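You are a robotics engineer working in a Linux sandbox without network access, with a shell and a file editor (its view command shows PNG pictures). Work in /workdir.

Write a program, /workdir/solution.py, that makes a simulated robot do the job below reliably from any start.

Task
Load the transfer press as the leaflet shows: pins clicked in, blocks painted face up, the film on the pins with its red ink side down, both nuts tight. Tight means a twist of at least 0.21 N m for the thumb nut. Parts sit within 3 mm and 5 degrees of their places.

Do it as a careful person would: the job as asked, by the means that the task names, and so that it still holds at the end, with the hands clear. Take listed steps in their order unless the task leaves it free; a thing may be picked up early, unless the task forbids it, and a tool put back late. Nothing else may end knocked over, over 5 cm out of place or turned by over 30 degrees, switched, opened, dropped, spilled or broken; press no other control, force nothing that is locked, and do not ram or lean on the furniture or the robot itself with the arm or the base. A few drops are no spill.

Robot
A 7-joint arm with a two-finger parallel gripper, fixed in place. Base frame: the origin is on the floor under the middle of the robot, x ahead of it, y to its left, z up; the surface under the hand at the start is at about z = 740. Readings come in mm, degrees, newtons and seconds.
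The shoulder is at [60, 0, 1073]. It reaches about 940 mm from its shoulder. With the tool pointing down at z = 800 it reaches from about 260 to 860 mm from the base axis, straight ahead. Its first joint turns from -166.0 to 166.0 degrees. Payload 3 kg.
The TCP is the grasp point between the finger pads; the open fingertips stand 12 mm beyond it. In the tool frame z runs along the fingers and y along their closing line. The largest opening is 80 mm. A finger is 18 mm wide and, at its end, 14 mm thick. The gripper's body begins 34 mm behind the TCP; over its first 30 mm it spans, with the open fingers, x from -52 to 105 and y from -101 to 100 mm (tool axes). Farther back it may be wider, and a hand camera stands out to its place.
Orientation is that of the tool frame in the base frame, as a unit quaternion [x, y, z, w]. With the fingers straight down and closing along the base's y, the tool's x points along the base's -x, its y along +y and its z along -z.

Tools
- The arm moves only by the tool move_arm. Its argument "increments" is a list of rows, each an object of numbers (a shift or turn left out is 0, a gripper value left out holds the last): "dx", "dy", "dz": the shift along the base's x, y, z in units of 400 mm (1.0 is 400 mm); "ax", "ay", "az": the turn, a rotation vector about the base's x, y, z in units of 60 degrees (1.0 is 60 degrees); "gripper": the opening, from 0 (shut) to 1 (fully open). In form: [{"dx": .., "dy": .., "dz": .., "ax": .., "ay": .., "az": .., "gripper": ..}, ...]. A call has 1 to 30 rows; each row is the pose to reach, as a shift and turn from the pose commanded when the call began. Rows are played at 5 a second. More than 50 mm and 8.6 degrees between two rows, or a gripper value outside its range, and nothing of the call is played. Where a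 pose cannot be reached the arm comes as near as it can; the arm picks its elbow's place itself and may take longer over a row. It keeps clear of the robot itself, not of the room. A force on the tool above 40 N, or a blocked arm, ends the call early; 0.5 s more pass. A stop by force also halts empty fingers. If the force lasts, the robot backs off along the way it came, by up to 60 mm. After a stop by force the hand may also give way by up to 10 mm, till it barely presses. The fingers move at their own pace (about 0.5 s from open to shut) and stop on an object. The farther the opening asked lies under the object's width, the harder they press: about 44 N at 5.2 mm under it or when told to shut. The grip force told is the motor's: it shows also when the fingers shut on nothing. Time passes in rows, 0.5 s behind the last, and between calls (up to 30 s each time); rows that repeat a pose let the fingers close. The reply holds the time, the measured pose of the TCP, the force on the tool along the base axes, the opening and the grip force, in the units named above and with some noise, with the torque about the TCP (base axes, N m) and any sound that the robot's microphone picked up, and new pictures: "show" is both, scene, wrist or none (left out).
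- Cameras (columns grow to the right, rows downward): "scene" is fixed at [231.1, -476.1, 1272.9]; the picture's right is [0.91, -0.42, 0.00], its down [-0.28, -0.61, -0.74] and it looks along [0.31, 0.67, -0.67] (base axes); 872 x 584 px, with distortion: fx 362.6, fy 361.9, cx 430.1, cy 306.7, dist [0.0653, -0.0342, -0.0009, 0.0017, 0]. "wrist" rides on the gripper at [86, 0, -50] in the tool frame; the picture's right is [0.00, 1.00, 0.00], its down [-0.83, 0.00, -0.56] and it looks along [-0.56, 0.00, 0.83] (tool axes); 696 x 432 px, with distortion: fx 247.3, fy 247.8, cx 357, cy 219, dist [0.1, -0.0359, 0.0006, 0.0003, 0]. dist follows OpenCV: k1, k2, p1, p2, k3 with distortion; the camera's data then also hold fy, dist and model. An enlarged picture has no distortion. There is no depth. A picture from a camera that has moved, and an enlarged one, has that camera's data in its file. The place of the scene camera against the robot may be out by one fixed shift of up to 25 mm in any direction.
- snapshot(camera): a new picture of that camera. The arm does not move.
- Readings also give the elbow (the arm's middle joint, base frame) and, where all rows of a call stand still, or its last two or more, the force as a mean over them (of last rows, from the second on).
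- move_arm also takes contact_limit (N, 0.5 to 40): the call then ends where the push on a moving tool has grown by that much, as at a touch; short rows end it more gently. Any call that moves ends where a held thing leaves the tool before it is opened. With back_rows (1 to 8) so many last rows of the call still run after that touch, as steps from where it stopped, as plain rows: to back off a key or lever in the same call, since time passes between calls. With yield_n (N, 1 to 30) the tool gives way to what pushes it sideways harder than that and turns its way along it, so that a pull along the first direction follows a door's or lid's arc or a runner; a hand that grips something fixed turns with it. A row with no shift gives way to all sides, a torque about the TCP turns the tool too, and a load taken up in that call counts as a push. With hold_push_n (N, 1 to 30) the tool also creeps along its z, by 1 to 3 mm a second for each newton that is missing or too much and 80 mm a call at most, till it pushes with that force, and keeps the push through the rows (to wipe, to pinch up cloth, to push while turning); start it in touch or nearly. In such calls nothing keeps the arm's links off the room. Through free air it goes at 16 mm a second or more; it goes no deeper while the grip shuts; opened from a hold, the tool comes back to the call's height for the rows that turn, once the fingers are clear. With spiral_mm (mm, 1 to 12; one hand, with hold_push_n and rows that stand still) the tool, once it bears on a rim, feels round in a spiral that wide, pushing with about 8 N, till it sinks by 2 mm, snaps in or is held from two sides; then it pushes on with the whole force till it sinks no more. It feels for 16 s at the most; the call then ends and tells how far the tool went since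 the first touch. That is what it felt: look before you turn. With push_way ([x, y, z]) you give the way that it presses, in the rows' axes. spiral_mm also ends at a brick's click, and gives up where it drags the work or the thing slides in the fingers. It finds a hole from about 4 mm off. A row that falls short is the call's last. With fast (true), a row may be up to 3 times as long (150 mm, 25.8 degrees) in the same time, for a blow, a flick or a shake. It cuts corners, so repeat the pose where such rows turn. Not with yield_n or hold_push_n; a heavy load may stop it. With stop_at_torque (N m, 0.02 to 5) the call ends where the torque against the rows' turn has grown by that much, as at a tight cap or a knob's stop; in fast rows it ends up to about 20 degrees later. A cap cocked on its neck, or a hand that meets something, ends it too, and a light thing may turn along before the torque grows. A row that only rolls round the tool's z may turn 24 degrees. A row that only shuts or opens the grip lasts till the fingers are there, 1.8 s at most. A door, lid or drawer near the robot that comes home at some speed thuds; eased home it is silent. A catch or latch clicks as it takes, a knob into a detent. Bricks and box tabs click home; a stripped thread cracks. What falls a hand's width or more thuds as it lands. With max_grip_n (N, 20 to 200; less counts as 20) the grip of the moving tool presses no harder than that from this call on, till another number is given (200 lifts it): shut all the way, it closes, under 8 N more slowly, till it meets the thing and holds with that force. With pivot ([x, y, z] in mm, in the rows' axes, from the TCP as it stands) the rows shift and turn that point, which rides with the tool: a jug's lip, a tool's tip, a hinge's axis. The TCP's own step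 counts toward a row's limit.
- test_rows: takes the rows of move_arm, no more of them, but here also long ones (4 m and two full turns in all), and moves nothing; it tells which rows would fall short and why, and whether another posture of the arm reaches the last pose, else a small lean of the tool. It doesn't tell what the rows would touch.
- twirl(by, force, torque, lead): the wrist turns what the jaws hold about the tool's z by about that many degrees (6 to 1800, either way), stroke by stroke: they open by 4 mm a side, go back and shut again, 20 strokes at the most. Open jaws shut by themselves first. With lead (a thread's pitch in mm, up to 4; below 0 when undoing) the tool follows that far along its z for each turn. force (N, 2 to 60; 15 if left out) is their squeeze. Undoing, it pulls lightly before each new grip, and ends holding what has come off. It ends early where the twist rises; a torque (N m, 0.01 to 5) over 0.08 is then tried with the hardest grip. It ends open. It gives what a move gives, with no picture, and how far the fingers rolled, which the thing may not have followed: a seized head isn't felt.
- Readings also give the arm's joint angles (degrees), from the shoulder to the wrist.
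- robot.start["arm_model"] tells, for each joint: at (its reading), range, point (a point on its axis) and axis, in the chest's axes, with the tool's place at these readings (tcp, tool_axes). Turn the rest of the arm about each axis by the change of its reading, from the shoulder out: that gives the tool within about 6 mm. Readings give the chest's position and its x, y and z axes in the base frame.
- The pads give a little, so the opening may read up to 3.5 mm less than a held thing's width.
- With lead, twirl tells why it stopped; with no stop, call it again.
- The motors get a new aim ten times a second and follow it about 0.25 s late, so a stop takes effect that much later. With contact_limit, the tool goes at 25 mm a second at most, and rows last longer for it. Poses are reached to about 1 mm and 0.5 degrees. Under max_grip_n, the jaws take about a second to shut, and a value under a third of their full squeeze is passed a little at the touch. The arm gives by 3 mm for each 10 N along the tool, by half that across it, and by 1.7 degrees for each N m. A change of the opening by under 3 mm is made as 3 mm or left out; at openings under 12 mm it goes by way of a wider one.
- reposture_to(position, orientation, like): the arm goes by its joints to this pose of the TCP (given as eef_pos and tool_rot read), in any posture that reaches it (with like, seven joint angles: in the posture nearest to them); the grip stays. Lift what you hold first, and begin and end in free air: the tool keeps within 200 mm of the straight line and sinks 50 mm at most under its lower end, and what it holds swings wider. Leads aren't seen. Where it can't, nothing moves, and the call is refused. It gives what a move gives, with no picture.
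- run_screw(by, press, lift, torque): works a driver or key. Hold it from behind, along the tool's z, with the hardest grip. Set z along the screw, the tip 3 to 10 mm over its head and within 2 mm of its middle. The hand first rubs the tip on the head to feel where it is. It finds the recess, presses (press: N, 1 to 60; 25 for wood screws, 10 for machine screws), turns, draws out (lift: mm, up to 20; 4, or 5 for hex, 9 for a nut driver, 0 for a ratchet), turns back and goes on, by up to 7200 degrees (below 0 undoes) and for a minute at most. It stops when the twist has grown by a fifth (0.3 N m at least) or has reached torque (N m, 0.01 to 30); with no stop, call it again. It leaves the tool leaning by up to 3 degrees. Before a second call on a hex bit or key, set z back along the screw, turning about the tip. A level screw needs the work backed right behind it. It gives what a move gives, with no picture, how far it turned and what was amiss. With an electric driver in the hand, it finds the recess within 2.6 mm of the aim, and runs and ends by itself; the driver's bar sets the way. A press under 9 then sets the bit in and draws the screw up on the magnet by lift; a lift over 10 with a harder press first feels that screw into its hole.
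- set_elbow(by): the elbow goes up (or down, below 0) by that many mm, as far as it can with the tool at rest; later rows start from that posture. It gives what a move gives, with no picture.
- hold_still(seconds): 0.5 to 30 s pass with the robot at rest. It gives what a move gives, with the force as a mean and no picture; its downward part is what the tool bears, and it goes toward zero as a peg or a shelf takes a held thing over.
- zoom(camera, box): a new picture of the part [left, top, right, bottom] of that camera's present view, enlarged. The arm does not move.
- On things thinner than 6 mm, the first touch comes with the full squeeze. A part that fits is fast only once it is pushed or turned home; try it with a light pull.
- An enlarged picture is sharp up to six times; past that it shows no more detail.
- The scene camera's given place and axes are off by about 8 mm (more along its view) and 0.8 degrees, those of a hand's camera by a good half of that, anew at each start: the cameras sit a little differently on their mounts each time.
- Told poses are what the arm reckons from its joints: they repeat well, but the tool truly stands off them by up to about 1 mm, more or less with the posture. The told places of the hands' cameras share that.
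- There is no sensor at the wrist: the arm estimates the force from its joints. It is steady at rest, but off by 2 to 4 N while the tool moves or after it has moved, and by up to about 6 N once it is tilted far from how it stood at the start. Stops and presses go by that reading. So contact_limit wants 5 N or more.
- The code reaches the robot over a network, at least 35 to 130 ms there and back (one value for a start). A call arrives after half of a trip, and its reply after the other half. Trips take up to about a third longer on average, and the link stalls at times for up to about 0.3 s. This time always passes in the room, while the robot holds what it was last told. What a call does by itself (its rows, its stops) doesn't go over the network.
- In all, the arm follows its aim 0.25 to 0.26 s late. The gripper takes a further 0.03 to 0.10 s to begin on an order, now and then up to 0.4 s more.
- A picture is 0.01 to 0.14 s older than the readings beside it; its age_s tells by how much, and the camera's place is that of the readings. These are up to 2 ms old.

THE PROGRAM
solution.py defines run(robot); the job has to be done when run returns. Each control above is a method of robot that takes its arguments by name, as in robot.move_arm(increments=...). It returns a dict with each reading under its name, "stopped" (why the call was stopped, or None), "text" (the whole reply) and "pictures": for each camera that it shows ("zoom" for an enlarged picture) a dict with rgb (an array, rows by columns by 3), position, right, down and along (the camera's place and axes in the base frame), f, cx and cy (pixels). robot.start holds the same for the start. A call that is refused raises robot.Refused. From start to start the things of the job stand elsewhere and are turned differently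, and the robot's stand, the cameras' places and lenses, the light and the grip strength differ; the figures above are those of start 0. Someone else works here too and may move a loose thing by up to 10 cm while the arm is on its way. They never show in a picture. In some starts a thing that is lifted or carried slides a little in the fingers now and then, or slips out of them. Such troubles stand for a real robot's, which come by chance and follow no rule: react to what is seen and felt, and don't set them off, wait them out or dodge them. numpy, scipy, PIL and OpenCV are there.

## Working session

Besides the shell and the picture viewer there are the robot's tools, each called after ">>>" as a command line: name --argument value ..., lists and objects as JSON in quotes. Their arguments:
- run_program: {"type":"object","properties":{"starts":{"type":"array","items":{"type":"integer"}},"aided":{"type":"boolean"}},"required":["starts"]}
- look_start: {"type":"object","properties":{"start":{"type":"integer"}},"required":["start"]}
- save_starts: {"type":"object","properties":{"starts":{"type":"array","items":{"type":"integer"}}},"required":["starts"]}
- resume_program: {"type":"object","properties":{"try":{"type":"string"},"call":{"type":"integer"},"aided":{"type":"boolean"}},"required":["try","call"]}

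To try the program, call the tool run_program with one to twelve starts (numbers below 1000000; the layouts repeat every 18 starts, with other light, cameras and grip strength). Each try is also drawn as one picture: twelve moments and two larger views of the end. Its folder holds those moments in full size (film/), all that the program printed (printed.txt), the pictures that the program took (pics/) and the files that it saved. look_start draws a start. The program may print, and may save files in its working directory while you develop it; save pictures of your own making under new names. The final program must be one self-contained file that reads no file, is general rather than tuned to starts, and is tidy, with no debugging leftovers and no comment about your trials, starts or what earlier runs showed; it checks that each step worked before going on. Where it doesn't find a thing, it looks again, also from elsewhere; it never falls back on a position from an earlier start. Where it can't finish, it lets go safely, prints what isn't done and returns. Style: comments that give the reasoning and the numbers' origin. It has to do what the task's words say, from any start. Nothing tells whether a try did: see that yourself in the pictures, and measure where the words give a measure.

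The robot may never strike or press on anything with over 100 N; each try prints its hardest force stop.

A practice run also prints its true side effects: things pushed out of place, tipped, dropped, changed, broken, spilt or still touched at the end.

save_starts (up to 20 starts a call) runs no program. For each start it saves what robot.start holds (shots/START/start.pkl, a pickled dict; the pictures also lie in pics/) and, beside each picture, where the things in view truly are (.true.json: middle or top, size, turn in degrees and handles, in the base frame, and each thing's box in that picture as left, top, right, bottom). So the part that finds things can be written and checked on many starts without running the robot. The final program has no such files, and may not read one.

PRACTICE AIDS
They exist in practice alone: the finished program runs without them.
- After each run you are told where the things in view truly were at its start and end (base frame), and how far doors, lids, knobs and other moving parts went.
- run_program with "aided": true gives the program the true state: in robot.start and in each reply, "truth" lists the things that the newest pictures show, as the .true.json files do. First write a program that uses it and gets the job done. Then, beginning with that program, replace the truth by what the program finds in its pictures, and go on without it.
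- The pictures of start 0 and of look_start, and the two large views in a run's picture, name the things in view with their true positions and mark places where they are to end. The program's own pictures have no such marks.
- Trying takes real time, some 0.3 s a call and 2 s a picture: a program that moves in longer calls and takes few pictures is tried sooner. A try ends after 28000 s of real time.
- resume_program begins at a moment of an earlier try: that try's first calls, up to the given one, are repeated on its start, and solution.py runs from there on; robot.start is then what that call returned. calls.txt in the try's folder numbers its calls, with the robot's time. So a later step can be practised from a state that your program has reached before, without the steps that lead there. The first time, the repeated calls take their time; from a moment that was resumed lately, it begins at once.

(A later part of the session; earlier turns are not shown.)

```bash
cd /workdir; cat src/90_job.py; cat dev/main_full.py dev/main_exp.py dev/aided.py
```

```text
# ---------------------------------------------------------------------------------------------
# The steps of the leaflet.
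# ---------------------------------------------------------------------------------------------

BLOCK_TOP = BED + 18                         # the pins' shoulders end at the same height
FILM_TOP = BLOCK_TOP + 2
PLATEN_TOP = FILM_TOP + 17.5
COLLAR_TOP = PLATEN_TOP + 10
NUT_FIRST = STUD_TOP + 4.7                   # a nut's middle where its thread meets the stud's
NUT_LAST = COLLAR_TOP + 8.2                  # and where it meets the collar
PITCH = 1.25
TIGHT = 0.21                                 # N m
FIRM = 0.38                                  # over TIGHT by three times the error of a measured twist
NUTS = ("first nut", "second nut")
# Where each part's origin belongs in the press frame; the first of a pair goes to the left.
SEATS = {"first pin": (*PIN_HOLES[0], BED + 9), "second pin": (*PIN_HOLES[1], BED + 9),
         **{name: (x, POCKET_Y, BED + 9) for name, x in POCKET_X.items()},
         "film": (0, PIN_HOLES[0][1] - FILM_HOLE_Y, FILM_TOP - 1), "platen": (0, POCKET_Y, FILM_TOP + 21),
         "first collar": (*STUDS[0], PLATEN_TOP + 5), "second collar": (*STUDS[1], PLATEN_TOP + 5),
         "first nut": (*STUDS[0], NUT_FIRST), "second nut": (*STUDS[1], NUT_FIRST)}


class Loader(Handler):
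    def __init__(self, robot):
        super().__init__(robot)
        self.twists = dict.fromkeys(NUTS, 0.0)       # the most that each nut has been measured to bear

    def seat(self, name):
        return self.press @ shift(*SEATS[name])

    def goals(self, name):
        """The poses in which a part fits its seat: round ones at any turn, collars either way up."""
        step, flips = 6 if PARTS[name] in SMALL else 180, (0, 180) if PARTS[name] is COLLAR else (0,)
        return [(0, self.seat(name) @ turn(Z, yaw) @ turn(Y, flip)) for yaw in range(0, 360, step) for flip in flips]

    def fit_in(self, plan, height, marks, home):
        """Lower the held part into its seat from `height`, till home(tool) says that it is in."""
        for _ in range(3):
            tool = self.bring_over(plan, height, [marks])
            if home(tool):
                return plan.goal
            self.arm.relieve()
            self.arm.go([shift(z=tool[2, 3] + height - self.arm.tool[2, 3]) @ self.arm.tool], mm=5)
        self.shunned.append(plan.grip.tool)
        raise Trouble(f"the {self.held.name} does not go into its place")

    def sinks(self, tool):
        """Lower a part that fits loosely; where it catches on an edge, feel round for the way in."""
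        arm = self.arm
        left = self.lower(tool, 3, 6, 1.5)
        dbg("left", left)
        # A part that catches stands 3.7 mm or more too high.
        if left > 2.5:
            arm.push(9, spiral_mm=3)
            show(self, "spiral")
            arm.relieve()
            left = self.lower(shift(z=tool[2, 3] - arm.tool[2, 3]) @ arm.tool, 3, 6, 1.5)
            dbg("left", left)
        return left < 2.5

    def enters(self, tool):
        """Push a pin into its hole, as hard as the pads' friction allows. Its catch bears 3 to 8 mm
        above the seat; 10 mm up, it stands on the rim."""
        arm, seat, snaps = self.arm, tool @ self.held.hold, self.arm.snaps
        left = self.lower(tool, 2, 6, 1)
        dbg("left", left)
        arm.push(min(16, 0.6 * arm.squeeze), **(dict(spiral_mm=3) if left > 9 else {}))
        show(self, "push"); dbg("left", arm.tool[2, 3] - tool[2, 3])
        self.feel()
        if arm.snaps > snaps:
            return True
        # It may have slid in the fingers instead of going in.
        self.see_held()
        dbg("stands", (arm.tool @ self.held.hold - seat)[2, 3])
        return (arm.tool @ self.held.hold - seat)[2, 3] < 6

    def press_pin(self, name):
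        """Click in a pin that stands on its catch, with the shut fingertips on its tip."""
        arm, others, snaps = self.arm, self.obstacles(without=[name]), self.arm.snaps
        tools = (self.seat(name) @ shift(z=19) @ hand_down(yaw, lean) @ shift(z=-TIP)
                 for lean in LEANS[:5] for yaw in range(0, 360, 15))
        tool = min(tools, key=lambda tool: self.strain(tool, 0, others) + tilt(tool @ DOWN))
        dbg("press pin", rel(self, tool))
        self.travel(shift(z=25) @ tool, 0)
        arm.settle(shift(z=14) @ tool)
        self.lower(tool, 0, 6, 1)
        dbg("left", self.arm.tool[2, 3] - tool[2, 3])
        for force in (18, 25, 32):
            if arm.snaps == snaps:
                arm.push(force)
                show(self, "press")
                dbg("left", arm.tool[2, 3] - tool[2, 3])
        arm.relieve()
        arm.go([shift(z=25) @ tool], mm=8)
        if arm.snaps == snaps:
            raise Trouble(f"the {name} does not click in")

    def load_pin(self, name):
        hole = SEATS[name][:2]
        plan = self.fetch(name, lambda: self.goals(name))
        # The hole is close to the gap behind the press, so the pin is turned upright over a pocket and comes in low.
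        tool = shift(z=24) @ plan.goal @ inv(self.held.hold)
        for x in (hole[0], hole[0] / 2, 0):
            way = [shift(*self.press[:3, :2] @ (x - hole[0], POCKET_Y - hole[1])) @ tool, tool]
            if (self.clearance(way, self.body(self.arm.width), self.obstacles()) > 4
                    and self.posture(way[0], self.obstacles()) is not None):
                dbg("via", x)
                self.travel(way[0])
                self.arm.go(way[1:], mm=15)
                break
        snaps = self.arm.snaps
        self.let_go(self.fit_in(plan, 16, patch(self.press @ shift(*hole, BED), 26), self.enters))
        if self.arm.snaps == snaps:
            self.press_pin(name)

    def load_block(self, name):
        plan = self.fetch(name, lambda: self.goals(name))
        self.let_go(self.fit_in(plan, 20, patch(plan.goal, 36, 48, -4), self.sinks))

    def load_film(self, name):
        for other, (shape, at) in list(self.things.items()):
            if shape in SMALL and shape.solids.moved(at).gaps(UNDER_TAB.moved(self.press)).min() < 0:
                self.put_down(self.fetch(other, lambda: self.parks(other)))
        if name in self.things and distance(self.things[name][1], self.seat("film")) > 45 or not self.film_on_press():
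            self.lay_film()
        self.centre_film()

    def lay_film(self):
        """The hand cannot lie level this low. So it hooks the raised film over the pins' tips and
        opens, and the film swings down on the lower finger."""
        arm, hinge = self.arm, shift(0, PIN_HOLES[0][1], BLOCK_TOP + 8)
        plan = self.fetch("film", lambda: [(angle, self.press @ hinge @ turn(X, -angle) @ shift(y=-FILM_HOLE_Y))
                                           for angle in (18, 24, 30, 36)])
        dbg("film plan", rel(self, plan.goal), rel(self, plan.goal @ inv(plan.grip.hold)))
        tool = self.bring_over(plan, 25)
        arm.settle(shift(z=8) @ tool)
        self.lower(tool, 0, 6, 1)
        dbg("left", self.arm.tool[2, 3] - tool[2, 3])
        self.held, self.things["film"] = None, (FILM, self.seat("film"))
        for opening in (14, 24, 36, 48, 60, 70, 80):
            arm.grip(opening)
        arm.go([arm.tool @ shift(z=-40)], mm=5)

    def film_on_press(self):
        """Whether the film lies about in its place, flat or with its back on the pins' tips; if so, its pose is noted."""
        view = self.review()
        guesses = [self.seat("film") @ about((0, -30, 0), turn(X, tip)) @ turn(Z, yaw) for tip in (0, 6) for yaw in range(-25, 26, 2)]
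        rough = [at for _, at in search([view], FILM, guesses, 35, 1.0, 4)]
        seen, score = best_fit([view], FILM, rough, (3, 3, 2, 2, 2, 2), 3, self.obstacles(without=["film"]))
        dbg("film on press", score, untwist(inv(self.seat("film")) @ seen)); keep(view, [(FILM, seen)])
        if score > LIKELY:
            self.things["film"] = (FILM, green_up([view], seen))
        return score > LIKELY and tilt(self.things["film"][1]) < 15

    def centre_film(self):
        """Slide the film under two fingertips till it is down on both pins and midway in its play."""
        for strokes in range(5):
            if not self.film_on_press():
                break
            off = inv(self.seat("film")) @ self.things["film"][1]
            # Where it rests on a pin's tip, it is tilted by 5 degrees and its middle is 3 mm up.
            if tilt(off) < 2 and off[2, 3] < 2 and np.linalg.norm(off[:2, 3]) < (2 if strokes else 1.2):
                return
            # The fingertips end over the outer blocks, well in front of the pins.
            end = self.seat("film") @ shift(0, -20, 1 + 1.4) @ hand_down(90, 10) @ shift(z=-TIP)
            flat = self.seat("film") @ shift(*off[:2, 3]) @ turn(Z, heading(off[:3, 0]))
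            self.stroke(flat @ inv(self.seat("film")) @ end, end, 80)
        raise Trouble("the film does not come to lie on the pins")

    def load_platen(self, name):
        plan = self.fetch(name, lambda: self.goals(name))
        self.let_go(self.fit_in(plan, STUD_TOP - FILM_TOP + 8, patch(plan.goal, 131, 16, 10), self.sinks))

    def stud_marks(self, name):
        return patch(self.press @ shift(*SEATS[name][:2], STUD_TOP - 8), 26)

    def load_collar(self, name):
        plan = self.fetch(name, lambda: self.goals(name))
        self.let_go(self.fit_in(plan, STUD_TOP - PLATEN_TOP + 8, self.stud_marks(name), self.sinks))

    def load_nut(self, name):
        """Set a nut on its stud, boss down, and give it a first turn so that the thread holds it."""
        plan = self.fetch(name, lambda: self.goals(name))
        nut = self.fit_in(plan, 12, self.stud_marks(name), self.sinks)
        nut = shift(*(self.arm.tool @ self.held.hold)[:3, 3] - nut[:3, 3]) @ nut
        by = min(120, self.room_to_turn(self.arm.tool, nut, self.obstacles()))
        if by:
            self.arm.spin(by, nut[:3, 3])
            show(self, "first turn %d" % by)
        self.let_go(nut)

    def room_to_turn(self, tool, nut, obstacles):
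        """How many degrees the hand can turn a nut clockwise from a pose."""
        kinematics = self.arm.kinematics
        # It stops 25 degrees short of the last joint's limit; 240 degrees fill one call.
        most = min(kinematics.range[6, 1] - 25 - kinematics.roll(tool), 240)
        by = 0
        while by + 12 <= most and self.strain(about(nut[:3, 3], turn(Z, -by - 12)) @ tool, 42, obstacles) < np.inf:
            by += 12
        return by

    def stance(self, name):
        """The grip on a nut that allows the longest stroke, and that stroke. At a stud beyond the
        upright hand's reach, the hand leans and makes shorter strokes."""
        nut, others, kinematics = self.things[name][1], self.obstacles(without=[name]), self.arm.kinematics
        best = (None, 0)
        for lean in LEANS[:7]:
            for yaw in range(0, 360, 12):
                # The fingertips end just above the collar.
                grip = next(level_grips(nut, nut[:3, 3], 31.2, [yaw], (0,), nut[2, 3] - 6.6, [lean]))
                if (kinematics.range[6, 0] + 22 < kinematics.roll(grip.tool) < kinematics.range[6, 1] - 25 - best[1]
                        and self.strain(grip.tool, grip.opening, others) < np.inf):
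                    best = max(best, (grip, self.room_to_turn(grip.tool, nut, others)), key=lambda b: b[1])
            if best[1] >= 96:
                break
        if not best[1]:
            raise Trouble(f"the hand cannot turn the {name}")
        return best

    def approach_nut(self, name):
        """Bring the open fingers round a nut. Returns the grip and the longest stroke."""
        self.review()
        grip, stroke = self.stance(name)
        dbg("stance", name, rel(self, grip.tool), stroke)
        self.travel(shift(z=30) @ grip.tool, grip.opening)
        self.see_nut(name)
        grip = grip._replace(tool=self.things[name][1] @ inv(grip.hold))
        self.arm.go([grip.tool], mm=8)
        return grip, stroke

    def see_nut(self, name):
        """Measure a nut on its stud. Returns how far above the collar it is."""
        nut = self.things[name][1]
        view = self.arm.zoom(corners(NUT, nut, 8))
        guesses = [shift(z=z) @ nut for z in (0, -2, 2)] + [at for _, at in search([view], NUT, [nut], 6, 0.5, 1)]
        seen, score = best_fit([view], NUT, guesses, (0.5, 0.5, 2, 0, 0, 0), 1.5)
        dbg("nut", score, rel(self, seen)[:3])
        if score < 0.35:
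            keep(view, [(NUT, seen)])
            raise Trouble(f"the {name} is not on its stud")
        self.things[name] = (NUT, seen)
        return seen[2, 3] - BENCH_Z - NUT_LAST

    def take_nut(self, name, grip, force):
        """Shut on a nut, and return a point on its axis. The hand follows the nut down but not
        sideways, or each small error of the camera would walk the press across the bench."""
        tool = shift(z=(self.things[name][1] @ inv(grip.hold) - grip.tool)[2, 3]) @ grip.tool
        self.arm.settle(tool)
        self.arm.grip(0, max_grip_n=force)
        return (tool @ grip.hold)[:3, 3]

    def run_down(self, name):
        """Run a nut down to just above its collar, with a light grip that slips before it does any
        harm. Tightened while the other is still up, it would lever the platen off the film."""
        arm, (grip, stroke) = self.arm, self.approach_nut(name)
        gap = first = self.see_nut(name)
        turned = 0
        while gap > 1:
            if turned * PITCH / 360 > 1.5 * (first - gap) + 2:
                raise Trouble(f"the {name} does not run down its thread")
            # A picture after each half turn or more.
            due = min((gap - 0.6) / PITCH * 360, stroke * np.ceil(180 / stroke))
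            for _ in range(count := int(np.ceil(due / stroke))):
                axis = self.take_nut(name, grip, 20)
                arm.spin(due / count, axis)
                show(self, "stroke %d" % (due / count))
                arm.grip(grip.opening)
                arm.spin(-due / count, axis)
            before, turned, gap = gap, turned + due, self.see_nut(name)
            # The camera tells heights to about 0.7 mm, so a nut that stays put this low is down.
            if gap < 2 and before - gap < 0.3 * due * PITCH / 360:
                break
        arm.go([shift(z=30) @ arm.tool], mm=8)

    def tighten(self, name):
        """Turn a nut with the hardest grip, step by step, till the twist is FIRM or the pads ride
        over the rim's flutes, which opens them by 1 mm."""
        arm, (grip, stroke) = self.arm, self.approach_nut(name)
        # The reading's zero differs by 0.2 N m with the posture and with the way the hand last turned.
        for by in (-4, 4):
            arm.spin(by, self.things[name][1][:3, 3])
        zero, most, slips, turned = arm.twist(8), 0.0, 0, 0
        while most < FIRM and slips < 8 and turned < 900:
            axis = self.take_nut(name, grip, 200)
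            widths = [arm.width]
            while most < FIRM and slips < 8 and len(widths) <= stroke // 8:
                if arm.spin(8, axis)["ft_torque"][2] - zero > max(most, 0.15):
                    most = max(most, arm.twist(4) - zero)
                slips += arm.width > min(widths) + 0.5
                widths.append(arm.width)
                turned += 8
            dbg("twists", zero, most, slips, turned, arm.squeeze)
            arm.grip(grip.opening)
            arm.spin(-8 * (len(widths) - 1), axis)
        # The flutes pass on 0.01 N m for each newton of grip, which with a weak gripper is barely TIGHT;
        # at speed it is half as much again. Under a 24 N grip, such a stroke cannot drag the press along.
        for _ in range(4):
            axis = self.take_nut(name, grip, 24)
            arm.spin(min(stroke, 69), axis, fast=True)
            show(self, "quick")
            arm.grip(grip.opening)
        gap = self.see_nut(name)
        arm.go([shift(z=30) @ arm.tool], mm=8)
        if most < FIRM and slips < 8 or gap > 2.5:
            raise Trouble(f"the {name} does not come tight on its collar")
        self.twists[name] = max(self.twists[name], most)

    def verify(self, name):
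        """See that a part that has been let go sits in its place; if in doubt, from a second side."""
        for yaw in (0, 90):
            view, (shape, at) = self.review(yaw), self.things[name]
            guesses = [shift(x, y) @ at for x, y in ((0, 0), (2, 0), (-2, 0), (0, 2), (0, -2))]
            seen, score = best_fit([view], shape, guesses, (2, 2, 0.5, 0, 0, 1), 2, self.obstacles(without=[name]))
            dbg("verify", name, score, (inv(self.press) @ seen - inv(self.press) @ at)[:3, 3], untwist(seen @ inv(at))[5])
            keep(view, [(shape, seen)])
            if score > 0.3 and distance(seen, at) < 3.5:
                self.stations["press"] = view
                return
        self.placed.remove(name)
        raise Trouble(f"the {name} does not sit in its place")

    def is_home(self, name):
        """Whether an earlier try has left a pin or nut fast in its seat, where it must not be pulled at."""
        if PARTS[name] not in (PIN, NUT) or name in self.things and distance(self.things[name][1], self.seat(name)) > 20:
            return False
        self.examine(name)
        off = inv(self.seat(name)) @ self.things[name][1]
        if tilt(off) > 10 or np.linalg.norm(off[:2, 3]) > 4 or off[2, 3] > 2:
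            return False
        self.things[name] = (PARTS[name], self.seat(name) @ shift(z=off[2, 3]))
        return True

    def load(self, name):
        if not self.is_home(name):
            {PIN: self.load_pin, BLOCK: self.load_block, FILM: self.load_film, PLATEN: self.load_platen,
             COLLAR: self.load_collar, NUT: self.load_nut}[PARTS[name]](name)
        self.placed.add(name)
        self.verify(name)

    def recover(self):
        """After trouble: get clear, and put back what is still in the hand."""
        arm = self.arm
        arm.relieve()
        with contextlib.suppress(Lost):
            self.feel()
        if not self.held and arm.width < 75:
            arm.grip(arm.width + 4)
        arm.follow([shift(z=30) @ arm.tool], mm=8, contact_limit=15)
        if self.held:
            self.put_down(self.taken)

    def persist(self, step, name):
        """Do a step. After trouble start it afresh, but not over and over where it ends the same way."""
        troubles = []
        while True:
            try:
                if troubles:
                    self.recover()
                    self.review()
                return step(name)
            except Trouble as trouble:
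                print(f"Trouble with the {name}: {trouble}.")
                dbg("TROUBLE", name, str(trouble))
                troubles.append(str(trouble))
                if len(troubles) > 12 or troubles.count(str(trouble)) > (6 if isinstance(trouble, Lost) else 2):
                    raise

    def withdraw(self):
        """Leave the hand empty, well above the press."""
        with contextlib.suppress(Trouble):
            self.recover()
        self.arm.follow([shift(z=max(0, BENCH_Z + 260 - self.arm.tool[2, 3])) @ self.arm.tool], mm=15, contact_limit=20)


def run(robot):
    loader = Loader(robot)
    steps = [(f"load the {name}", loader.load, name) for name in PARTS]
    steps += [(f"run down the {name}", loader.run_down, name) for name in NUTS]
    # Twice in turn, as each nut changes the load on the other.
    steps += [(f"tighten the {name}", loader.tighten, name) for name in NUTS * 2]
    try:
        loader.find_press()
        loader.survey()
        loader.note_press()
        while steps:
            loader.persist(*steps[0][1:])
            steps.pop(0)
        print("The press is loaded.")
        for name, most in loader.twists.items():
            print(f"The {name} bore a twist of {most:.2f} N m, so it is {'' if most >= TIGHT else 'not surely '}tight.")
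    except (Trouble, robot.Refused) as trouble:
        print(f"Stopped: {trouble}. Not done: {', '.join(dict.fromkeys(step[0] for step in steps))}.")
    if loader.press is not None:
        loader.withdraw()
_run=run; _persist=Loader.persist; _survey=Loader.note_press
def persist(c,step,name):
    _persist(c,step,name); dbg('DONE',step.__name__,name,'real %.0f'%(_time.time()-T0)); checkpoint(c,step.__name__+'_'+name.replace(' ',''))
def survey(c):
    _survey(c)
    if not c.placed: check(c); checkpoint(c,'survey')
Loader.persist=persist; Loader.note_press=survey
def run(robot):
    global T0; T0=_time.time()
    try: _run(Counted(robot))
    except Exception:
        import traceback; dbg(traceback.format_exc()); raise
def run(robot):
    try: exp(robot)
    except Exception:
        import traceback; dbg(traceback.format_exc()); raise
def exp(robot):
    global PIN_PUSH
    c=restore(Loader,robot,STATE)
    for name,f in zip(('first pin','second pin'),FORCES):
        PIN_PUSH=f; c.persist(c.load,name); dbg('DONE',name)
TN={'register pin':PIN,'pressure collar':COLLAR,'thumb nut':NUT,'press platen':PLATEN,'fittings board':BOARD,'film holder':HOLDER,'mounted film':FILM,'white painting block':BLOCK,'yellow painting block':BLOCK,'blue painting block':BLOCK}
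def check(c,names=None):
    T=c.robot.start.get('truth',[]); o=[]
    for n in names or c.things:
        S,at=c.things[n]; ts=[t for t in T if TN.get(t['name']) is S and (S is not BLOCK or t['name'].split()[0]==n.split()[0])]
        if not ts: o.append(n+':?'); continue
        t=min(ts,key=lambda t:np.linalg.norm(at[:3,3]-t['centre'])); e=np.linalg.norm(at[:3,3]-t['centre'])
        o.append('%s:%.1f'%(n.replace('first ','1').replace('second ','2').replace(' block',''),e)+('/%d'%((heading(-at[:3,2])-t['yaw']+180)%360-180) if S is PIN else ''))
    dbg('CHECK',' '.join(o),'missing',str([n for n in PARTS if n not in c.things]))
```

```bash
cd /workdir; for s in 97 98 100 101 102; do echo == $s; grep -E '^(STOP|TROUBLE|LOST|HUB)' runs/044_start$s/dbg.txt | cut -c1-200; done
```

```text
== 97
STOP call 181 move_arm stopped in row 6: it sank and bears again, or is held from two sides;  tcp [561.1 530.9 799. ] J [48. 47. -1. 98.  3. 15. -1.] F [-0.1  1.4  0. ]
== 98
STOP call 479 move_arm stopped in row 6: it sank and bears again, or is held from two sides;  tcp [312.  522.9 836. ] J [ 43.  31.  31. 121. -85.  55. -43.] F [ 1.4 -0.2  0.9]
== 100
== 101
STOP call 298 move_arm stopped in row 6: it sank and bears again, or is held from two sides;  tcp [510.7 228.5 800.8] J [  17.   23.    8.  136.   -8.   22. -103.] F [-0.6  1.3  1.4]
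STOP call 489 move_arm stopped in row 6: it sank and bears again, or is held from two sides;  tcp [561.6 178.  833.9] J [ 31.  21. -11. 131.   9.  28.  58.] F [-0.6  1.3 -1.1]
STOP call 937 move_arm stopped in row 3: the force on the tool passed its limit at 40 N (the  tcp [473.9 263.2 842.1] J [   8.   16.   23.  139.  -13.   27. -101.] F [-0.4  0.2  1.3]
== 102
TROUBLE second nut a pose is out of reach
```

```bash
cd /workdir; dev/log.sh 044_start101 'DONE run_down second' 170 | grep -v '^CHECKPOINT'; grep -B14 -A14 TROUBLE runs/044_start102/dbg.txt | grep -v pic | cut -c1-170; cat src/40_arm.py
```

```text
== /workdir/runs/044_start101
DONE run_down second nut real 926
review 0.63 [ 0.06 0.09 0.02 -0.06]
stance first nut [-119.55 -11.93 102.56 44.91 0. 0. -1. ] 240
nut 0.95 [-120.12 -11.59 96.39]
twists 0.08 0.25 0 240 42.3
twists 0.08 0.4 0 400 41.8
STOP call 937 move_arm row 3: the force on the tool passed its limit at 40 N (the tcp [473.9 263.2 842.1] J [ 8. 16. 23. 139. -13. 27. -101.] F [-0.4 0.2 1.3]
 quick t1610 tcp [-121.07 -13.02 102.1 ] F [-0.4 0.2 1.3] w 30.8 g 22.8 stop row 3: the force on the tool passed its limit at | ['stops so far: 1, the hardest at 40 N']
 quick t1620 tcp [-120.43 -12.95 102.1 ] F [-1.3 -2.7 0.9] w 30.8 g 20.8 stop | ['stops so far: 1, the hardest at 40 N']
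 quick t1631 tcp [-119.86 -12.95 102.1 ] F [-3.3 -1.4 2.7] w 30.8 g 22.8 stop | ['stops so far: 1, the hardest at 40 N']
 quick t1643 tcp [-120.08 -12.45 101.5 ] F [-3.6 -0.2 -0.7] w 31.0 g 22.5 stop | ['stops so far: 1, the hardest at 40 N']
nut 0.66 [-121.31 -11.93 96.27]
DONE tighten first nut real 1066
review 0.66 [-1.37 -1.1 0.11 -0.05]
stance second nut [117.68 -11.49 102.49 20.96 0. 0. -1. ] 240
nut 0.91 [116.89 -11.9 96.41]
twists 0.02 0.59 0 208 41.3
 quick t1790 tcp [115.57 -11.26 103.2 ] F [3.2 0.4 0. ] w 31.7 g 23.4 stop | ['stops so far: 1, the hardest at 40 N']
 quick t1802 tcp [115.15 -10.97 102.4 ] F [ 1.1 -0.9 -0.4] w 31.7 g 23.5 stop | ['stops so far: 1, the hardest at 40 N']
 quick t1814 tcp [115.36 -11.47 102.7 ] F [ 0.2 -3.3 1.4] w 31.7 g 24.2 stop | ['stops so far: 1, the hardest at 40 N']
 quick t1826 tcp [115.15 -12.1 102.7 ] F [ 2.7 0.2 -0.3] w 31.7 g 26.4 stop | ['stops so far: 1, the hardest at 40 N']
nut 0.88 [116.88 -13.17 95.71]
DONE tighten second nut real 1257
review 0.57 [-0.89 -1.73 -0.05 -1.23]
stance first nut [-121.31 -11.93 102.47 46.19 0. 0. -1. ] 240
nut 0.94 [-120.21 -11.93 94.67]
twists -0.04 0.39 0 16 42.0
 quick t1879 tcp [-119.91 -11.8 101.2 ] F [0. 2.2 0.4] w 31.1 g 22.2 stop | ['stops so far: 1, the hardest at 40 N']
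 quick t1890 tcp [-119.33 -12.5 101. ] F [-3.1 -0.9 0.3] w 31.1 g 23.0 stop | ['stops so far: 1, the hardest at 40 N']
 quick t1902 tcp [-120.04 -12.37 100. ] F [-1.2 -1.4 0.3] w 31.1 g 23.1 stop | ['stops so far: 1, the hardest at 40 N']
 quick t1914 tcp [-120.81 -12.88 100.5 ] F [-0.8 0.3 -0.3] w 31.1 g 24.0 stop | ['stops so far: 1, the hardest at 40 N']
nut 0.93 [-122.92 -11.68 95.13]
DONE tighten first nut real 1311
review 0.58 [-2.22 -1.66 -0.04 -0.02]
stance second nut [116.88 -13.17 101.91 22.21 0. 0. -1. ] 240
nut 0.9 [117.5 -10.42 95.51]
twists 0.12 0.66 5 176 40.3
 quick t2024 tcp [117.24 -8.9 100.6 ] F [ 3. 0.7 -1.4] w 31.5 g 23.5 stop | ['stops so far: 1, the hardest at 40 N']
 quick t2037 tcp [116.97 -9.47 101.8 ] F [ 4.2 1.1 -1.6] w 31.7 g 24.2 stop | ['stops so far: 1, the hardest at 40 N']
 quick t2049 tcp [116.34 -9.98 100.6 ] F [ 0.6 -0.4 0.3] w 31.5 g 24.0 stop | ['stops so far: 1, the hardest at 40 N']
 quick t2062 tcp [115.68 -8.93 102.3 ] F [ 4.1 -0.9 -0.4] w 31.7 g 23.7 stop | ['stops so far: 1, the hardest at 40 N']
nut 0.89 [118.6 -11.87 95.58]
DONE tighten second nut real 1438
held first nut 0.8 (0, 0, 0) [-0.01  0.48 -0.02] [-0.36  0.13 -0.24]
press seen 0.16 [ 0.   -0.09 -0.01]
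  lower t1037 tcp [-120.82  -11.45  113.6 ] F [-0.9 -1.5 -0.6] w 30.8 g 28.0 stop stopped in row 11: the force on the tool changed by as much  | []
left -0.15
  first turn 24 t1038 tcp [-120.82  -10.46  113.4 ] F [-2.8 -0.1  1.4] w 30.8 g 28.2 stop  | []
review 0.78 [-0.07 -0.18  0.27 -0.1 ]
verify first nut 0.92 [-0.35  0.34 -0.02] 0.0
DONE load first nut real 748
CHECKPOINT load_firstnut call 613
inspect 1 0.86 ('NUT', array([ -39.02, -205.54,    7.97,   45.05,    0.  ,    0.  ,    1.  ]))
TROUBLE second nut a pose is out of reach
review 0.78 [-0.2   0.08  0.27 -0.08]
inspect 1 0.86 ('NUT', array([ -39.02, -205.55,    7.96,   45.05,    0.  ,    0.  ,    1.  ]))
confirm second nut 0.87 0.0 [ 0.02 -0.08 -0.12]
  lower t1085 tcp [ -39.14 -205.49   16.1 ] F [1.8 0.8 0.9] w 42.2 g 0.1 stop  | []
  grip t1086 tcp [ -39.14 -205.49   16.2 ] F [ 0.6 -0.2  1.6] w 31.2 g 28.3 stop  | []
  lift t1088 tcp [ -39.35 -205.56   31.3 ] F [-1.   2.3 -1. ] w 31.2 g 27.8 stop  | []
cross 1 0 14.61 25 132
held second nut 0.91 (0, 0, 0) [0.03 0.09 0.01] [-0.12  0.18  0.37]
press seen 0.58 [-0.07  0.1   0.  ]
  lower t1108 tcp [119.6  -10.99 111.7 ] F [-0.7  2.5  0.4] w 31.2 g 27.3 stop stopped in row 10: the force on the tool changed by as much  | []


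# ---------------------------------------------------------------------------------------------
# The arm.
# ---------------------------------------------------------------------------------------------

class Trouble(Exception):
    """A step did not go as it should; it may be tried again."""


class Kinematics:
    """The arm's joints, for telling beforehand what it reaches and where its wrist will be."""

    # The robot's own column and the plate that it stands on (base frame).
    BODY = Solids([rod(95, (BENCH_Z, 1130), 60), box((-190, 180), (-130, 225), (690, BENCH_Z))])

    def __init__(self, start):
        model = start["arm_model"]
        chest = np.array(start["chest position"])
        self.at, self.range = np.array(model["at"]), np.array(model["range"])
        self.points, self.axes = np.array(model["point"]) + chest, unit(model["axis"])
        self.tool = pose(np.array(model["tool_axes"]).T, model["tcp"] + chest)

    def forward(self, joints):
        """The tool's pose, and a point on each joint's axis with that axis."""
        t, points, axes = np.eye(4), np.empty((7, 3)), np.empty((7, 3))
        for i, change in enumerate(np.radians(joints - self.at)):
            points[i], axes[i] = t[:3, :3] @ self.points[i] + t[:3, 3], t[:3, :3] @ self.axes[i]
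            rot = cv2.Rodrigues(change * self.axes[i])[0]
            t = t @ pose(rot, self.points[i] - rot @ self.points[i])
        return t @ self.tool, points, axes

    def solve(self, target, joints):
        """Damped least squares from the given joints, 6 degrees inside the limits; or None."""
        low, high = self.range[:, 0] + 6, self.range[:, 1] - 6
        joints = np.clip(joints, low, high)
        for k in range(40):
            tool, points, axes = self.forward(joints)
            # 300 mm weigh as much as one radian.
            miss = np.r_[(target[:3, 3] - tool[:3, 3]) / 300,
                         Rotation.from_matrix(target[:3, :3] @ tool[:3, :3].T).as_rotvec()]
            if np.abs(miss).max() < 2e-3 and k > 2:
                return joints
            slopes = np.vstack([np.cross(axes, tool[:3, 3] - points).T / 300, axes.T])
            miss *= min(1, 0.5 / np.linalg.norm(miss))
            # The spare freedom keeps the elbow up and the joints off their limits.
            wish = np.clip(low + 20 - joints, 0, None) - np.clip(joints - high + 20, 0, None)
            wish[2] -= 0.5 * joints[2]
            wish = np.radians(wish) * 0.3 * (k < 20)
            for _ in range(2):
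                move = wish + slopes.T @ np.linalg.solve(slopes @ slopes.T + 1e-3 * np.eye(6), miss - slopes @ wish)
                stuck = ((joints <= low) & (move < 0)) | ((joints >= high) & (move > 0))
                if not stuck.any():
                    break
                slopes, wish = slopes * ~stuck, wish * ~stuck
            joints = np.clip(joints + np.degrees(move), low, high)
        return None

    def may_reach(self, target):
        """A quick test: the last joint's housing, 210 mm behind the TCP, is within 800 mm."""
        return np.linalg.norm(target[:3, 3] - 210 * target[:3, 2] - self.points[0]) < 800

    def swivel(self, target):
        return heading(target[:3, 3] - 210 * target[:3, 2] - self.points[0])

    def roll(self, target):
        """About where the last joint stands at a pose; it grows as the hand turns clockwise."""
        roll = self.swivel(target) - heading((swing(target[:3, 2], -Z) @ target)[:3, 0]) + 180
        middle = self.range[6].mean()
        return (roll - middle + 180) % 360 - 180 + middle

    def natural(self, target):
        """Joints for a pose in the plain elbow-up posture; or None."""
        if not self.may_reach(target):
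            return None
        joints = self.solve(target, np.array([self.swivel(target), 15, 0, 110, 0, 55, self.roll(target)]))
        return None if joints is None or abs(joints[0] - self.swivel(target)) > 45 else joints

    def links(self, joints):
        """The wrist's housing and the forearm."""
        _, points, axes = self.forward(joints)
        forearm = unit(points[3] - points[4])
        return Solids([(shift(*points[4]) @ swing(Z, axes[5]), (55, 55, 85), True),
                       (shift(*points[4] + 190 * forearm) @ swing(Z, forearm), (75, 75, 150), True)])

    def ease(self, joints):
        """Degrees from the nearest joint limit."""
        return min((joints - self.range[:, 0]).min(), (self.range[:, 1] - joints).min())


class Arm:
    """Moves and pictures. Rows are laid out from the measured pose, so errors never add up."""

    def __init__(self, robot):
        self.robot = robot
        self.kinematics = Kinematics(robot.start)
        self.correction = np.eye(4)
        self.snaps = 0                       # how often a catch has been heard to take
        self.note(robot.start)

    def note(self, reply):
        self.tool = pose(Rotation.from_quat(reply["tool_rot"]).as_matrix(), reply["eef_pos"])
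        self.joints = np.array(reply["joint angles"])
        self.width, self.squeeze, self.force = reply["width"], reply["grasp_force"], np.array(reply["force"])
        self.snaps += any(sound in reply["text"].partition("heard")[2] for sound in ("snap", "click"))
        return reply

    def rows(self, poses, opening=None):
        rows = []
        for t in poses:
            spin = Rotation.from_matrix(t[:3, :3] @ self.tool[:3, :3].T).as_rotvec(degrees=True)
            values = np.r_[(t[:3, 3] - self.tool[:3, 3]) / 400, spin / 60]
            rows.append(dict(zip(("dx", "dy", "dz", "ax", "ay", "az"), values.tolist())))
            if opening is not None:
                rows[-1]["gripper"] = float(np.clip(opening / 80, 0, 1))
        return rows

    def follow(self, waypoints, mm=40, degrees=7.5, opening=None, **options):
        """Go through the waypoints in rows of at most that size. Returns the last reply."""
        poses = cut([self.tool, *waypoints], mm, degrees)
        while poses:
            # A call holds 30 rows, and its turn has to stay under half a circle.
            count = min(30, int(170 / degrees))
            poses[:1] = cut([self.tool, poses[0]], 48, 8.3)
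            part, poses = poses[:count], poses[count:]
            reply = self.note(self.robot.move_arm(increments=self.rows(part, opening), **options))
            if reply["stopped"]:
                break
        return reply

    def go(self, waypoints, **options):
        """A move through free air: any stop, or falling short, is trouble."""
        reply = self.follow(waypoints, **options)
        # Rows count from the commanded pose, which after a push lies deeper than the hand was.
        if not reply["stopped"] and 3 < distance(self.tool, waypoints[-1]) < 20:
            reply = self.follow(waypoints[-1:], mm=10)
        miss = untwist(inv(self.tool) @ waypoints[-1])
        if reply["stopped"] or np.linalg.norm(miss[:3]) > 5 or np.linalg.norm(miss[3:]) > 3:
            raise Trouble(f"a move ended early ({reply['stopped'] or 'out of reach'})")

    def push(self, force, rows=6, **options):
        """Bear straight down with that force for so many rows."""
        return self.note(self.robot.move_arm(increments=self.rows([self.tool] * rows), hold_push_n=force,
                                             push_way=[0, 0, -1], **options))

    def relieve(self):
        """Stop bearing down, or the hand would jump ahead when the fingers open."""
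        for _ in range(3):
            if self.force[2] < 3.5:
                break
            # The arm gives by about 0.4 mm for each newton.
            self.follow([shift(z=0.35 * self.force[2]) @ self.tool] * 2, mm=5)

    def settle(self, target):
        """Come to a pose more exactly than the 1 mm and 0.5 degrees of a single move."""
        for _ in range(4):
            miss = untwist(inv(self.tool) @ target)
            if np.linalg.norm(miss[:3]) < 0.3 and np.linalg.norm(miss[3:]) < 0.15:
                break
            self.go([target, target], mm=15, degrees=4)

    def spin(self, by, point, fast=False):
        """Turn the hand clockwise, as seen from above, about the plumb line through a point."""
        count = int(np.ceil(abs(by) / (23 if fast else 8)))
        rows = [dict(az=-by * (i + 1) / count / 60) for i in range(count)]
        pivot = [*(point - self.tool[:3, 3])[:2].tolist(), 0]
        return self.note(self.robot.move_arm(increments=rows, pivot=pivot, fast=fast))

    def twist(self, readings):
        """The twist against a clockwise turn, as a mean at rest: one reading scatters by 0.07 N m."""
        return np.mean([self.note(self.robot.hold_still(seconds=0.5))["ft_torque"][2] for _ in range(readings)])

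    def grip(self, opening, **options):
        return self.note(self.robot.move_arm(increments=self.rows([self.tool] * 2, opening), **options))

    def view(self, picture):
        tool = View(picture).told @ inv(MOUNT)
        view = View(picture, self.correction, (fingers(self.width + 1) + fingers(self.width - 1)).moved(tool))
        view.tool = tool
        return view

    def snapshot(self):
        return self.view(self.robot.snapshot(camera="wrist")["pictures"]["wrist"])

    def zoom(self, points):
        """An enlarged picture that takes in the given points, as far as the camera sees them."""
        # A picture is older than the readings, so the arm has to have come to rest.
        self.note(self.robot.hold_still(seconds=0.5))
        lens = View(self.robot.start["pictures"]["wrist"])
        lens.camera = self.tool @ MOUNT @ self.correction
        return self.view(self.robot.zoom(camera="wrist", box=lens.frame_round(points))["pictures"]["zoom"])
```

```bash
cd /workdir; grep -h -B3 '^fallen' runs/0[34]*/dbg.txt | grep -E '^(fallen|inspect)' | awk '/^inspect/{l=$3" "$4} /^fallen/{print l, "->", $2}' | grep PIN | sed "s/('PIN',//" | sort -k3 -n | awk '{printf "%s>%s ", $1,$3}'; echo; cat dev/drop.py; cat dev/build.sh; cat src/60_cell.py | sed -n '120,234p'
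```

```text
0.04>0.19 0.13>0.19 0.6>0.21 0.21>0.27 0.31>0.29 0.21>0.31 0.31>0.32 0.35>0.36 0.68>0.39 0.54>0.48 0.51>0.49 0.45>0.5 0.52>0.5 0.58>0.5 0.67>0.5 0.58>0.51 0.51>0.52 0.52>0.52 0.55>0.53 0.55>0.54 0.55>0.56 0.56>0.56 0.6>0.56 0.62>0.56 0.63>0.56 0.57>0.57 0.58>0.59 0.66>0.59 0.6>0.61 0.61>0.61 0.61>0.61 0.58>0.62 0.63>0.62 0.64>0.62 0.66>0.62 0.67>0.62 0.68>0.62 0.69>0.62 0.62>0.63 0.63>0.63 0.63>0.63 0.64>0.63 0.65>0.63 0.67>0.63 0.68>0.63 0.38>0.64 0.58>0.64 0.66>0.64 0.67>0.64 0.37>0.65 0.64>0.65 0.65>0.65 0.65>0.65 0.65>0.65 0.66>0.65 0.66>0.65 0.66>0.65 0.66>0.65 0.68>0.65 0.65>0.66 0.65>0.66 0.65>0.66 0.66>0.66 0.66>0.66 0.66>0.66 0.67>0.66 0.67>0.66 0.67>0.66 0.68>0.66 0.69>0.66 0.66>0.67 0.67>0.67 0.67>0.67 0.67>0.67 0.67>0.67 0.68>0.67 0.68>0.67 0.68>0.67 0.7>0.67 0.7>0.67 0.65>0.68 0.67>0.68 0.67>0.68 0.68>0.68 0.68>0.68 0.68>0.68 0.68>0.68 0.69>0.69 0.69>0.69 0.68>0.7 0.68>0.7 0.69>0.7 0.69>0.7 0.69>0.7 0.69>0.7 0.69>0.7 0.69>0.7 0.7>0.7 0.7>0.7 0.7>0.7 0.7>0.7 0.5>0.71 0.66>0.71 0.69>0.71 0.48>0.72 0.38>0.76 0.41>0.76 0.57>0.77 0.42>0.79 
class Dropper(Counted):
    def arm_drops(s,c,names,seed=0):
        rng=np.random.default_rng(seed+int(abs(sum(s.start['joint angles']))*10)+int(np.asarray(s.start['pictures']['wrist']['rgb']).sum()%1000))
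        s.c=c; s.due={n:int(rng.uniform(1,55 if 'pin' in n else 24)) for n in names}
    def move_arm(s,**a):
        call=Counted.__getattr__(s,'move_arm'); c=s.__dict__.get('c'); rows=a['increments']
        if c is None or not c.held or c.held.name not in s.__dict__.get('due',{}) or len(a)>1 or rows[0]==rows[-1] and len(rows)>1: return call(**a)
        n=c.held.name
        if s.due[n]>=len(rows): s.due[n]-=len(rows); return call(**a)
        k=s.due.pop(n); g=min(1,(c.arm.width+9)/80)
        rows=[dict(r) for r in rows[:k+2]]
        for r in rows[k:]: r['gripper']=g
        call(increments=rows); r=call(increments=[dict(gripper=0)]*2); Counted.__getattr__(s,'hold_still')(seconds=2)
        key={'pin':'pin','collar':'collar','nut':'nut','block':n.split()[0]}.get(n.split()[-1],n); key='mounted' if n=='film' else key
        T=[(apply(inv(c.bench),t['centre']).round().tolist(),round(t.get('tilt',-1))) for t in s.r.snapshot(camera='scene').get('truth',[]) if key in t['name']]
        dbg('DROP',n,'true',str(T)); r['stopped']='dev drop'; return r
def run(robot):
    global T0; T0=_time.time()
    try:
        if 'STATE' in globals(): c=restore(Loader,robot,STATE); c.robot.__class__=Dropper
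        else:
            c=Loader(Dropper(robot)); c.find_press(); c.survey(); c.note_press(); check(c); checkpoint(c,'survey')
        c.robot.arm_drops(c,DROPS,SEED)
        for name in PARTS:
            if name in c.placed: continue
            try: c.persist(c.load,name); dbg('DONE',name,'real %.0f'%(_time.time()-T0)); checkpoint(c,'load_'+name.replace(' ',''))
            except Trouble as t:
                dbg('FAILED',name,str(t)); break
            if name==LAST: break
    except Exception:
        import traceback; dbg(traceback.format_exc()); raise
#!/bin/bash
# build.sh [main.py]: development build with debug output
cd /workdir; cat src/*.py dev/dbg.py $@ > solution.py; python3 -m py_compile solution.py && rm -rf __pycache__
        if way is None:
            return False
        # Only the wall can be closer than ROOMY. The hand may stay as close to it as it is at either end.
        room = self.clearance(way, body, obstacles)
        if (room < min(7, *(self.clearance([t], body, obstacles) - 0.7 for t in (way[0], way[-1])))
                or not self.reaches(way + stops[-1:], obstacles)):
            return False
        dbg("cross", len(stops), lift, room, len(way), round(max(t[2, 3] for t in way) - BENCH_Z)) if self.held or len(stops) > 1 or lift or room < 10 else 0
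        if distance(arm.tool, way[0]) > 1:
            arm.go(way[:1], mm=20)
        arm.go(way[1:], opening=opening, **({} if room > 10 else dict(mm=12, degrees=3)))
        if distance(stops[-1], way[-1]) > 1:
            arm.go(stops[-1:], mm=20)
        return True

    @staticmethod
    def clearance(way, body, obstacles):
        return min(body.moved(t).gaps(obstacles).min() for t in way[:1] + cut(way, 12, 6))

    def reaches(self, way, obstacles):
        joints = self.arm.joints
        for t in cut([self.arm.tool] + way, 40, 15):
            joints = self.posture(t, obstacles, joints)
            if joints is None:
                return False
        return True

    def reposture(self, target):
        like = self.arm.kinematics.natural(target)
        try:
            self.arm.note(self.robot.reposture_to(
                position=target[:3, 3].tolist(), like=(self.arm.joints if like is None else like).tolist(),
                orientation=Rotation.from_matrix(target[:3, :3]).as_quat().tolist()))
        except self.robot.Refused as refusal:
            raise Trouble(f"the arm cannot change its posture ({refusal})")

    def lookout(self, point, away, yaw, slant=0.0, covers=Solids()):
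        """A reachable pose whose camera is `away` from a point and sees it `slant` off plumb.

        The camera looks along `yaw` if it can and `covers` hide nothing, else as near to that as it can."""
        obstacles, hand, choices = self.obstacles(), PALM + fingers(80), []
        marks = patch(shift(*point), 10)
        for back, off, more in itertools.product((0, 40, 80, 140), range(-180, 180, 20), (0, 15, 30, 45)):
            if slant + more <= 50:
                # At a lean of 34 degrees the camera looks straight down; less spares the reach.
                tool = hand_down(yaw + off, 20 - slant - more)
                eye = point + (away + back) * (turn(Z, yaw + off) @ turn(Y, -slant - more))[:3, 2]
                tool[:3, 3] = eye - tool[:3, :3] @ MOUNT[:3, 3]
                choices.append((back + abs(off) / 2 + 3 * more + 400 * covers.hide(marks, eye).mean(), tool))
        for _, tool in sorted(choices, key=lambda choice: choice[0]):
            if (self.arm.kinematics.may_reach(tool) and hand.moved(tool).gaps(obstacles).min() > 20
                    and self.posture(tool, obstacles) is not None and self.way_out(tool, hand, obstacles) is not None):
                return tool
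        raise Trouble("there is no place to look from")

    def look(self, at, half, *viewpoint):
        """An enlarged picture of the patch +-half round the pose `at`."""
        self.travel(self.lookout(at[:3, 3], *viewpoint), 80)
        view = self.arm.zoom(patch(at, *half))
        view.subject = at, half
        return view

    def scene_view(self, points):
        """An enlarged picture from the fixed camera that takes in the points."""
        lens = View(self.robot.start["pictures"]["scene"], self.scene_correction)
        self.arm.note(self.robot.hold_still(seconds=0.5))
        reply = self.robot.zoom(camera="scene", box=lens.frame_round(points))
        return View(reply["pictures"]["zoom"], self.scene_correction, (PALM + fingers(self.arm.width)).moved(self.arm.tool))

    @property
    def facing(self):
        return heading(self.bench[:3, 1])

    def find_press(self):
        arm, start = self.arm, self.robot.start["pictures"]
        self.press, score = spot_press(arm.view(start["wrist"]))
        if score < 0.7:
            self.press, score = max((self.press, score), spot_press(View(start["scene"])), key=lambda f: f[1])
        # Failing that, look round from high above everything.
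        for yaw in (45, 0, 90, -45, -90):
            if score > 0.6:
                break
            arm.go([shift(z=1150 - arm.tool[2, 3]) @ arm.tool])
            self.reposture(turn(Z, yaw) @ shift(480, 0, 1150) @ DOWN)
            self.press, score = spot_press(arm.snapshot())
        if score <= 0.6:
            raise Trouble("the press is nowhere in sight")
        self.press[2, 3] = BENCH_Z
        self.bench = self.press
        overall = self.scene_view(patch(self.press, 190, 110, BED))
        # Until the bench has been looked over, all beside the press counts as tall as the film.
        self.things["unseen"] = (Shape([box((side * 130, side * 420), (-220, 200), (0, 160)) for side in (-1, 1)]), self.press)
        views, sightings = [], []
        # Views from several sides tell the camera's seat from the press's place; those from over
        # its two ends tell its heading from a roll of the camera.
        for x, yaw, slant in ((0, 0, 0), (70, 70, 20), (70, 0, 35), (-70, 0, 0), (-70, -70, 20), (0, -140, 0)):
            self.travel(self.lookout(apply(self.press, (x, 0, BED + 15)), 270, self.facing + yaw, slant))
            view = arm.zoom(patch(self.press, 150, 75, BED + 15))
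            seen, score = sight_press(view, self.press, 15 if views else 60)
            if score > 0.6:
                if not views:
                    self.press = self.bench = levelled(seen)
                views.append(view)
                sightings.append(seen)
        if len(views) < 3:
            raise Trouble("the press could not be made out from close by")
        self.press, arm.correction = calibrate(views, *seat_from_sightings(views, sightings, self.press))
        self.bench = self.press
        # The fixed camera's told place may be out by 33 mm; the press shows by how much.
        seen, score = sight_press(overall, self.press, 45)
        if score > 0.6:
            self.scene_correction = inv(overall.told) @ self.press @ inv(seen) @ overall.told
        dbg("scene", score, untwist(inv(self.press) @ seen))
        dbg("calibrated", untwist(self.press), untwist(arm.correction), [support([v], PRESS, self.press) for v in views])
        dbg("  per view", np.array([untwist(inv(self.press @ shift(z=BED)) @ fit([v], PRESS, self.press, (1, 1, 1, .1, .1, .1), .5)[0] @ shift(z=BED))[:3] for v in views]).ravel())
```

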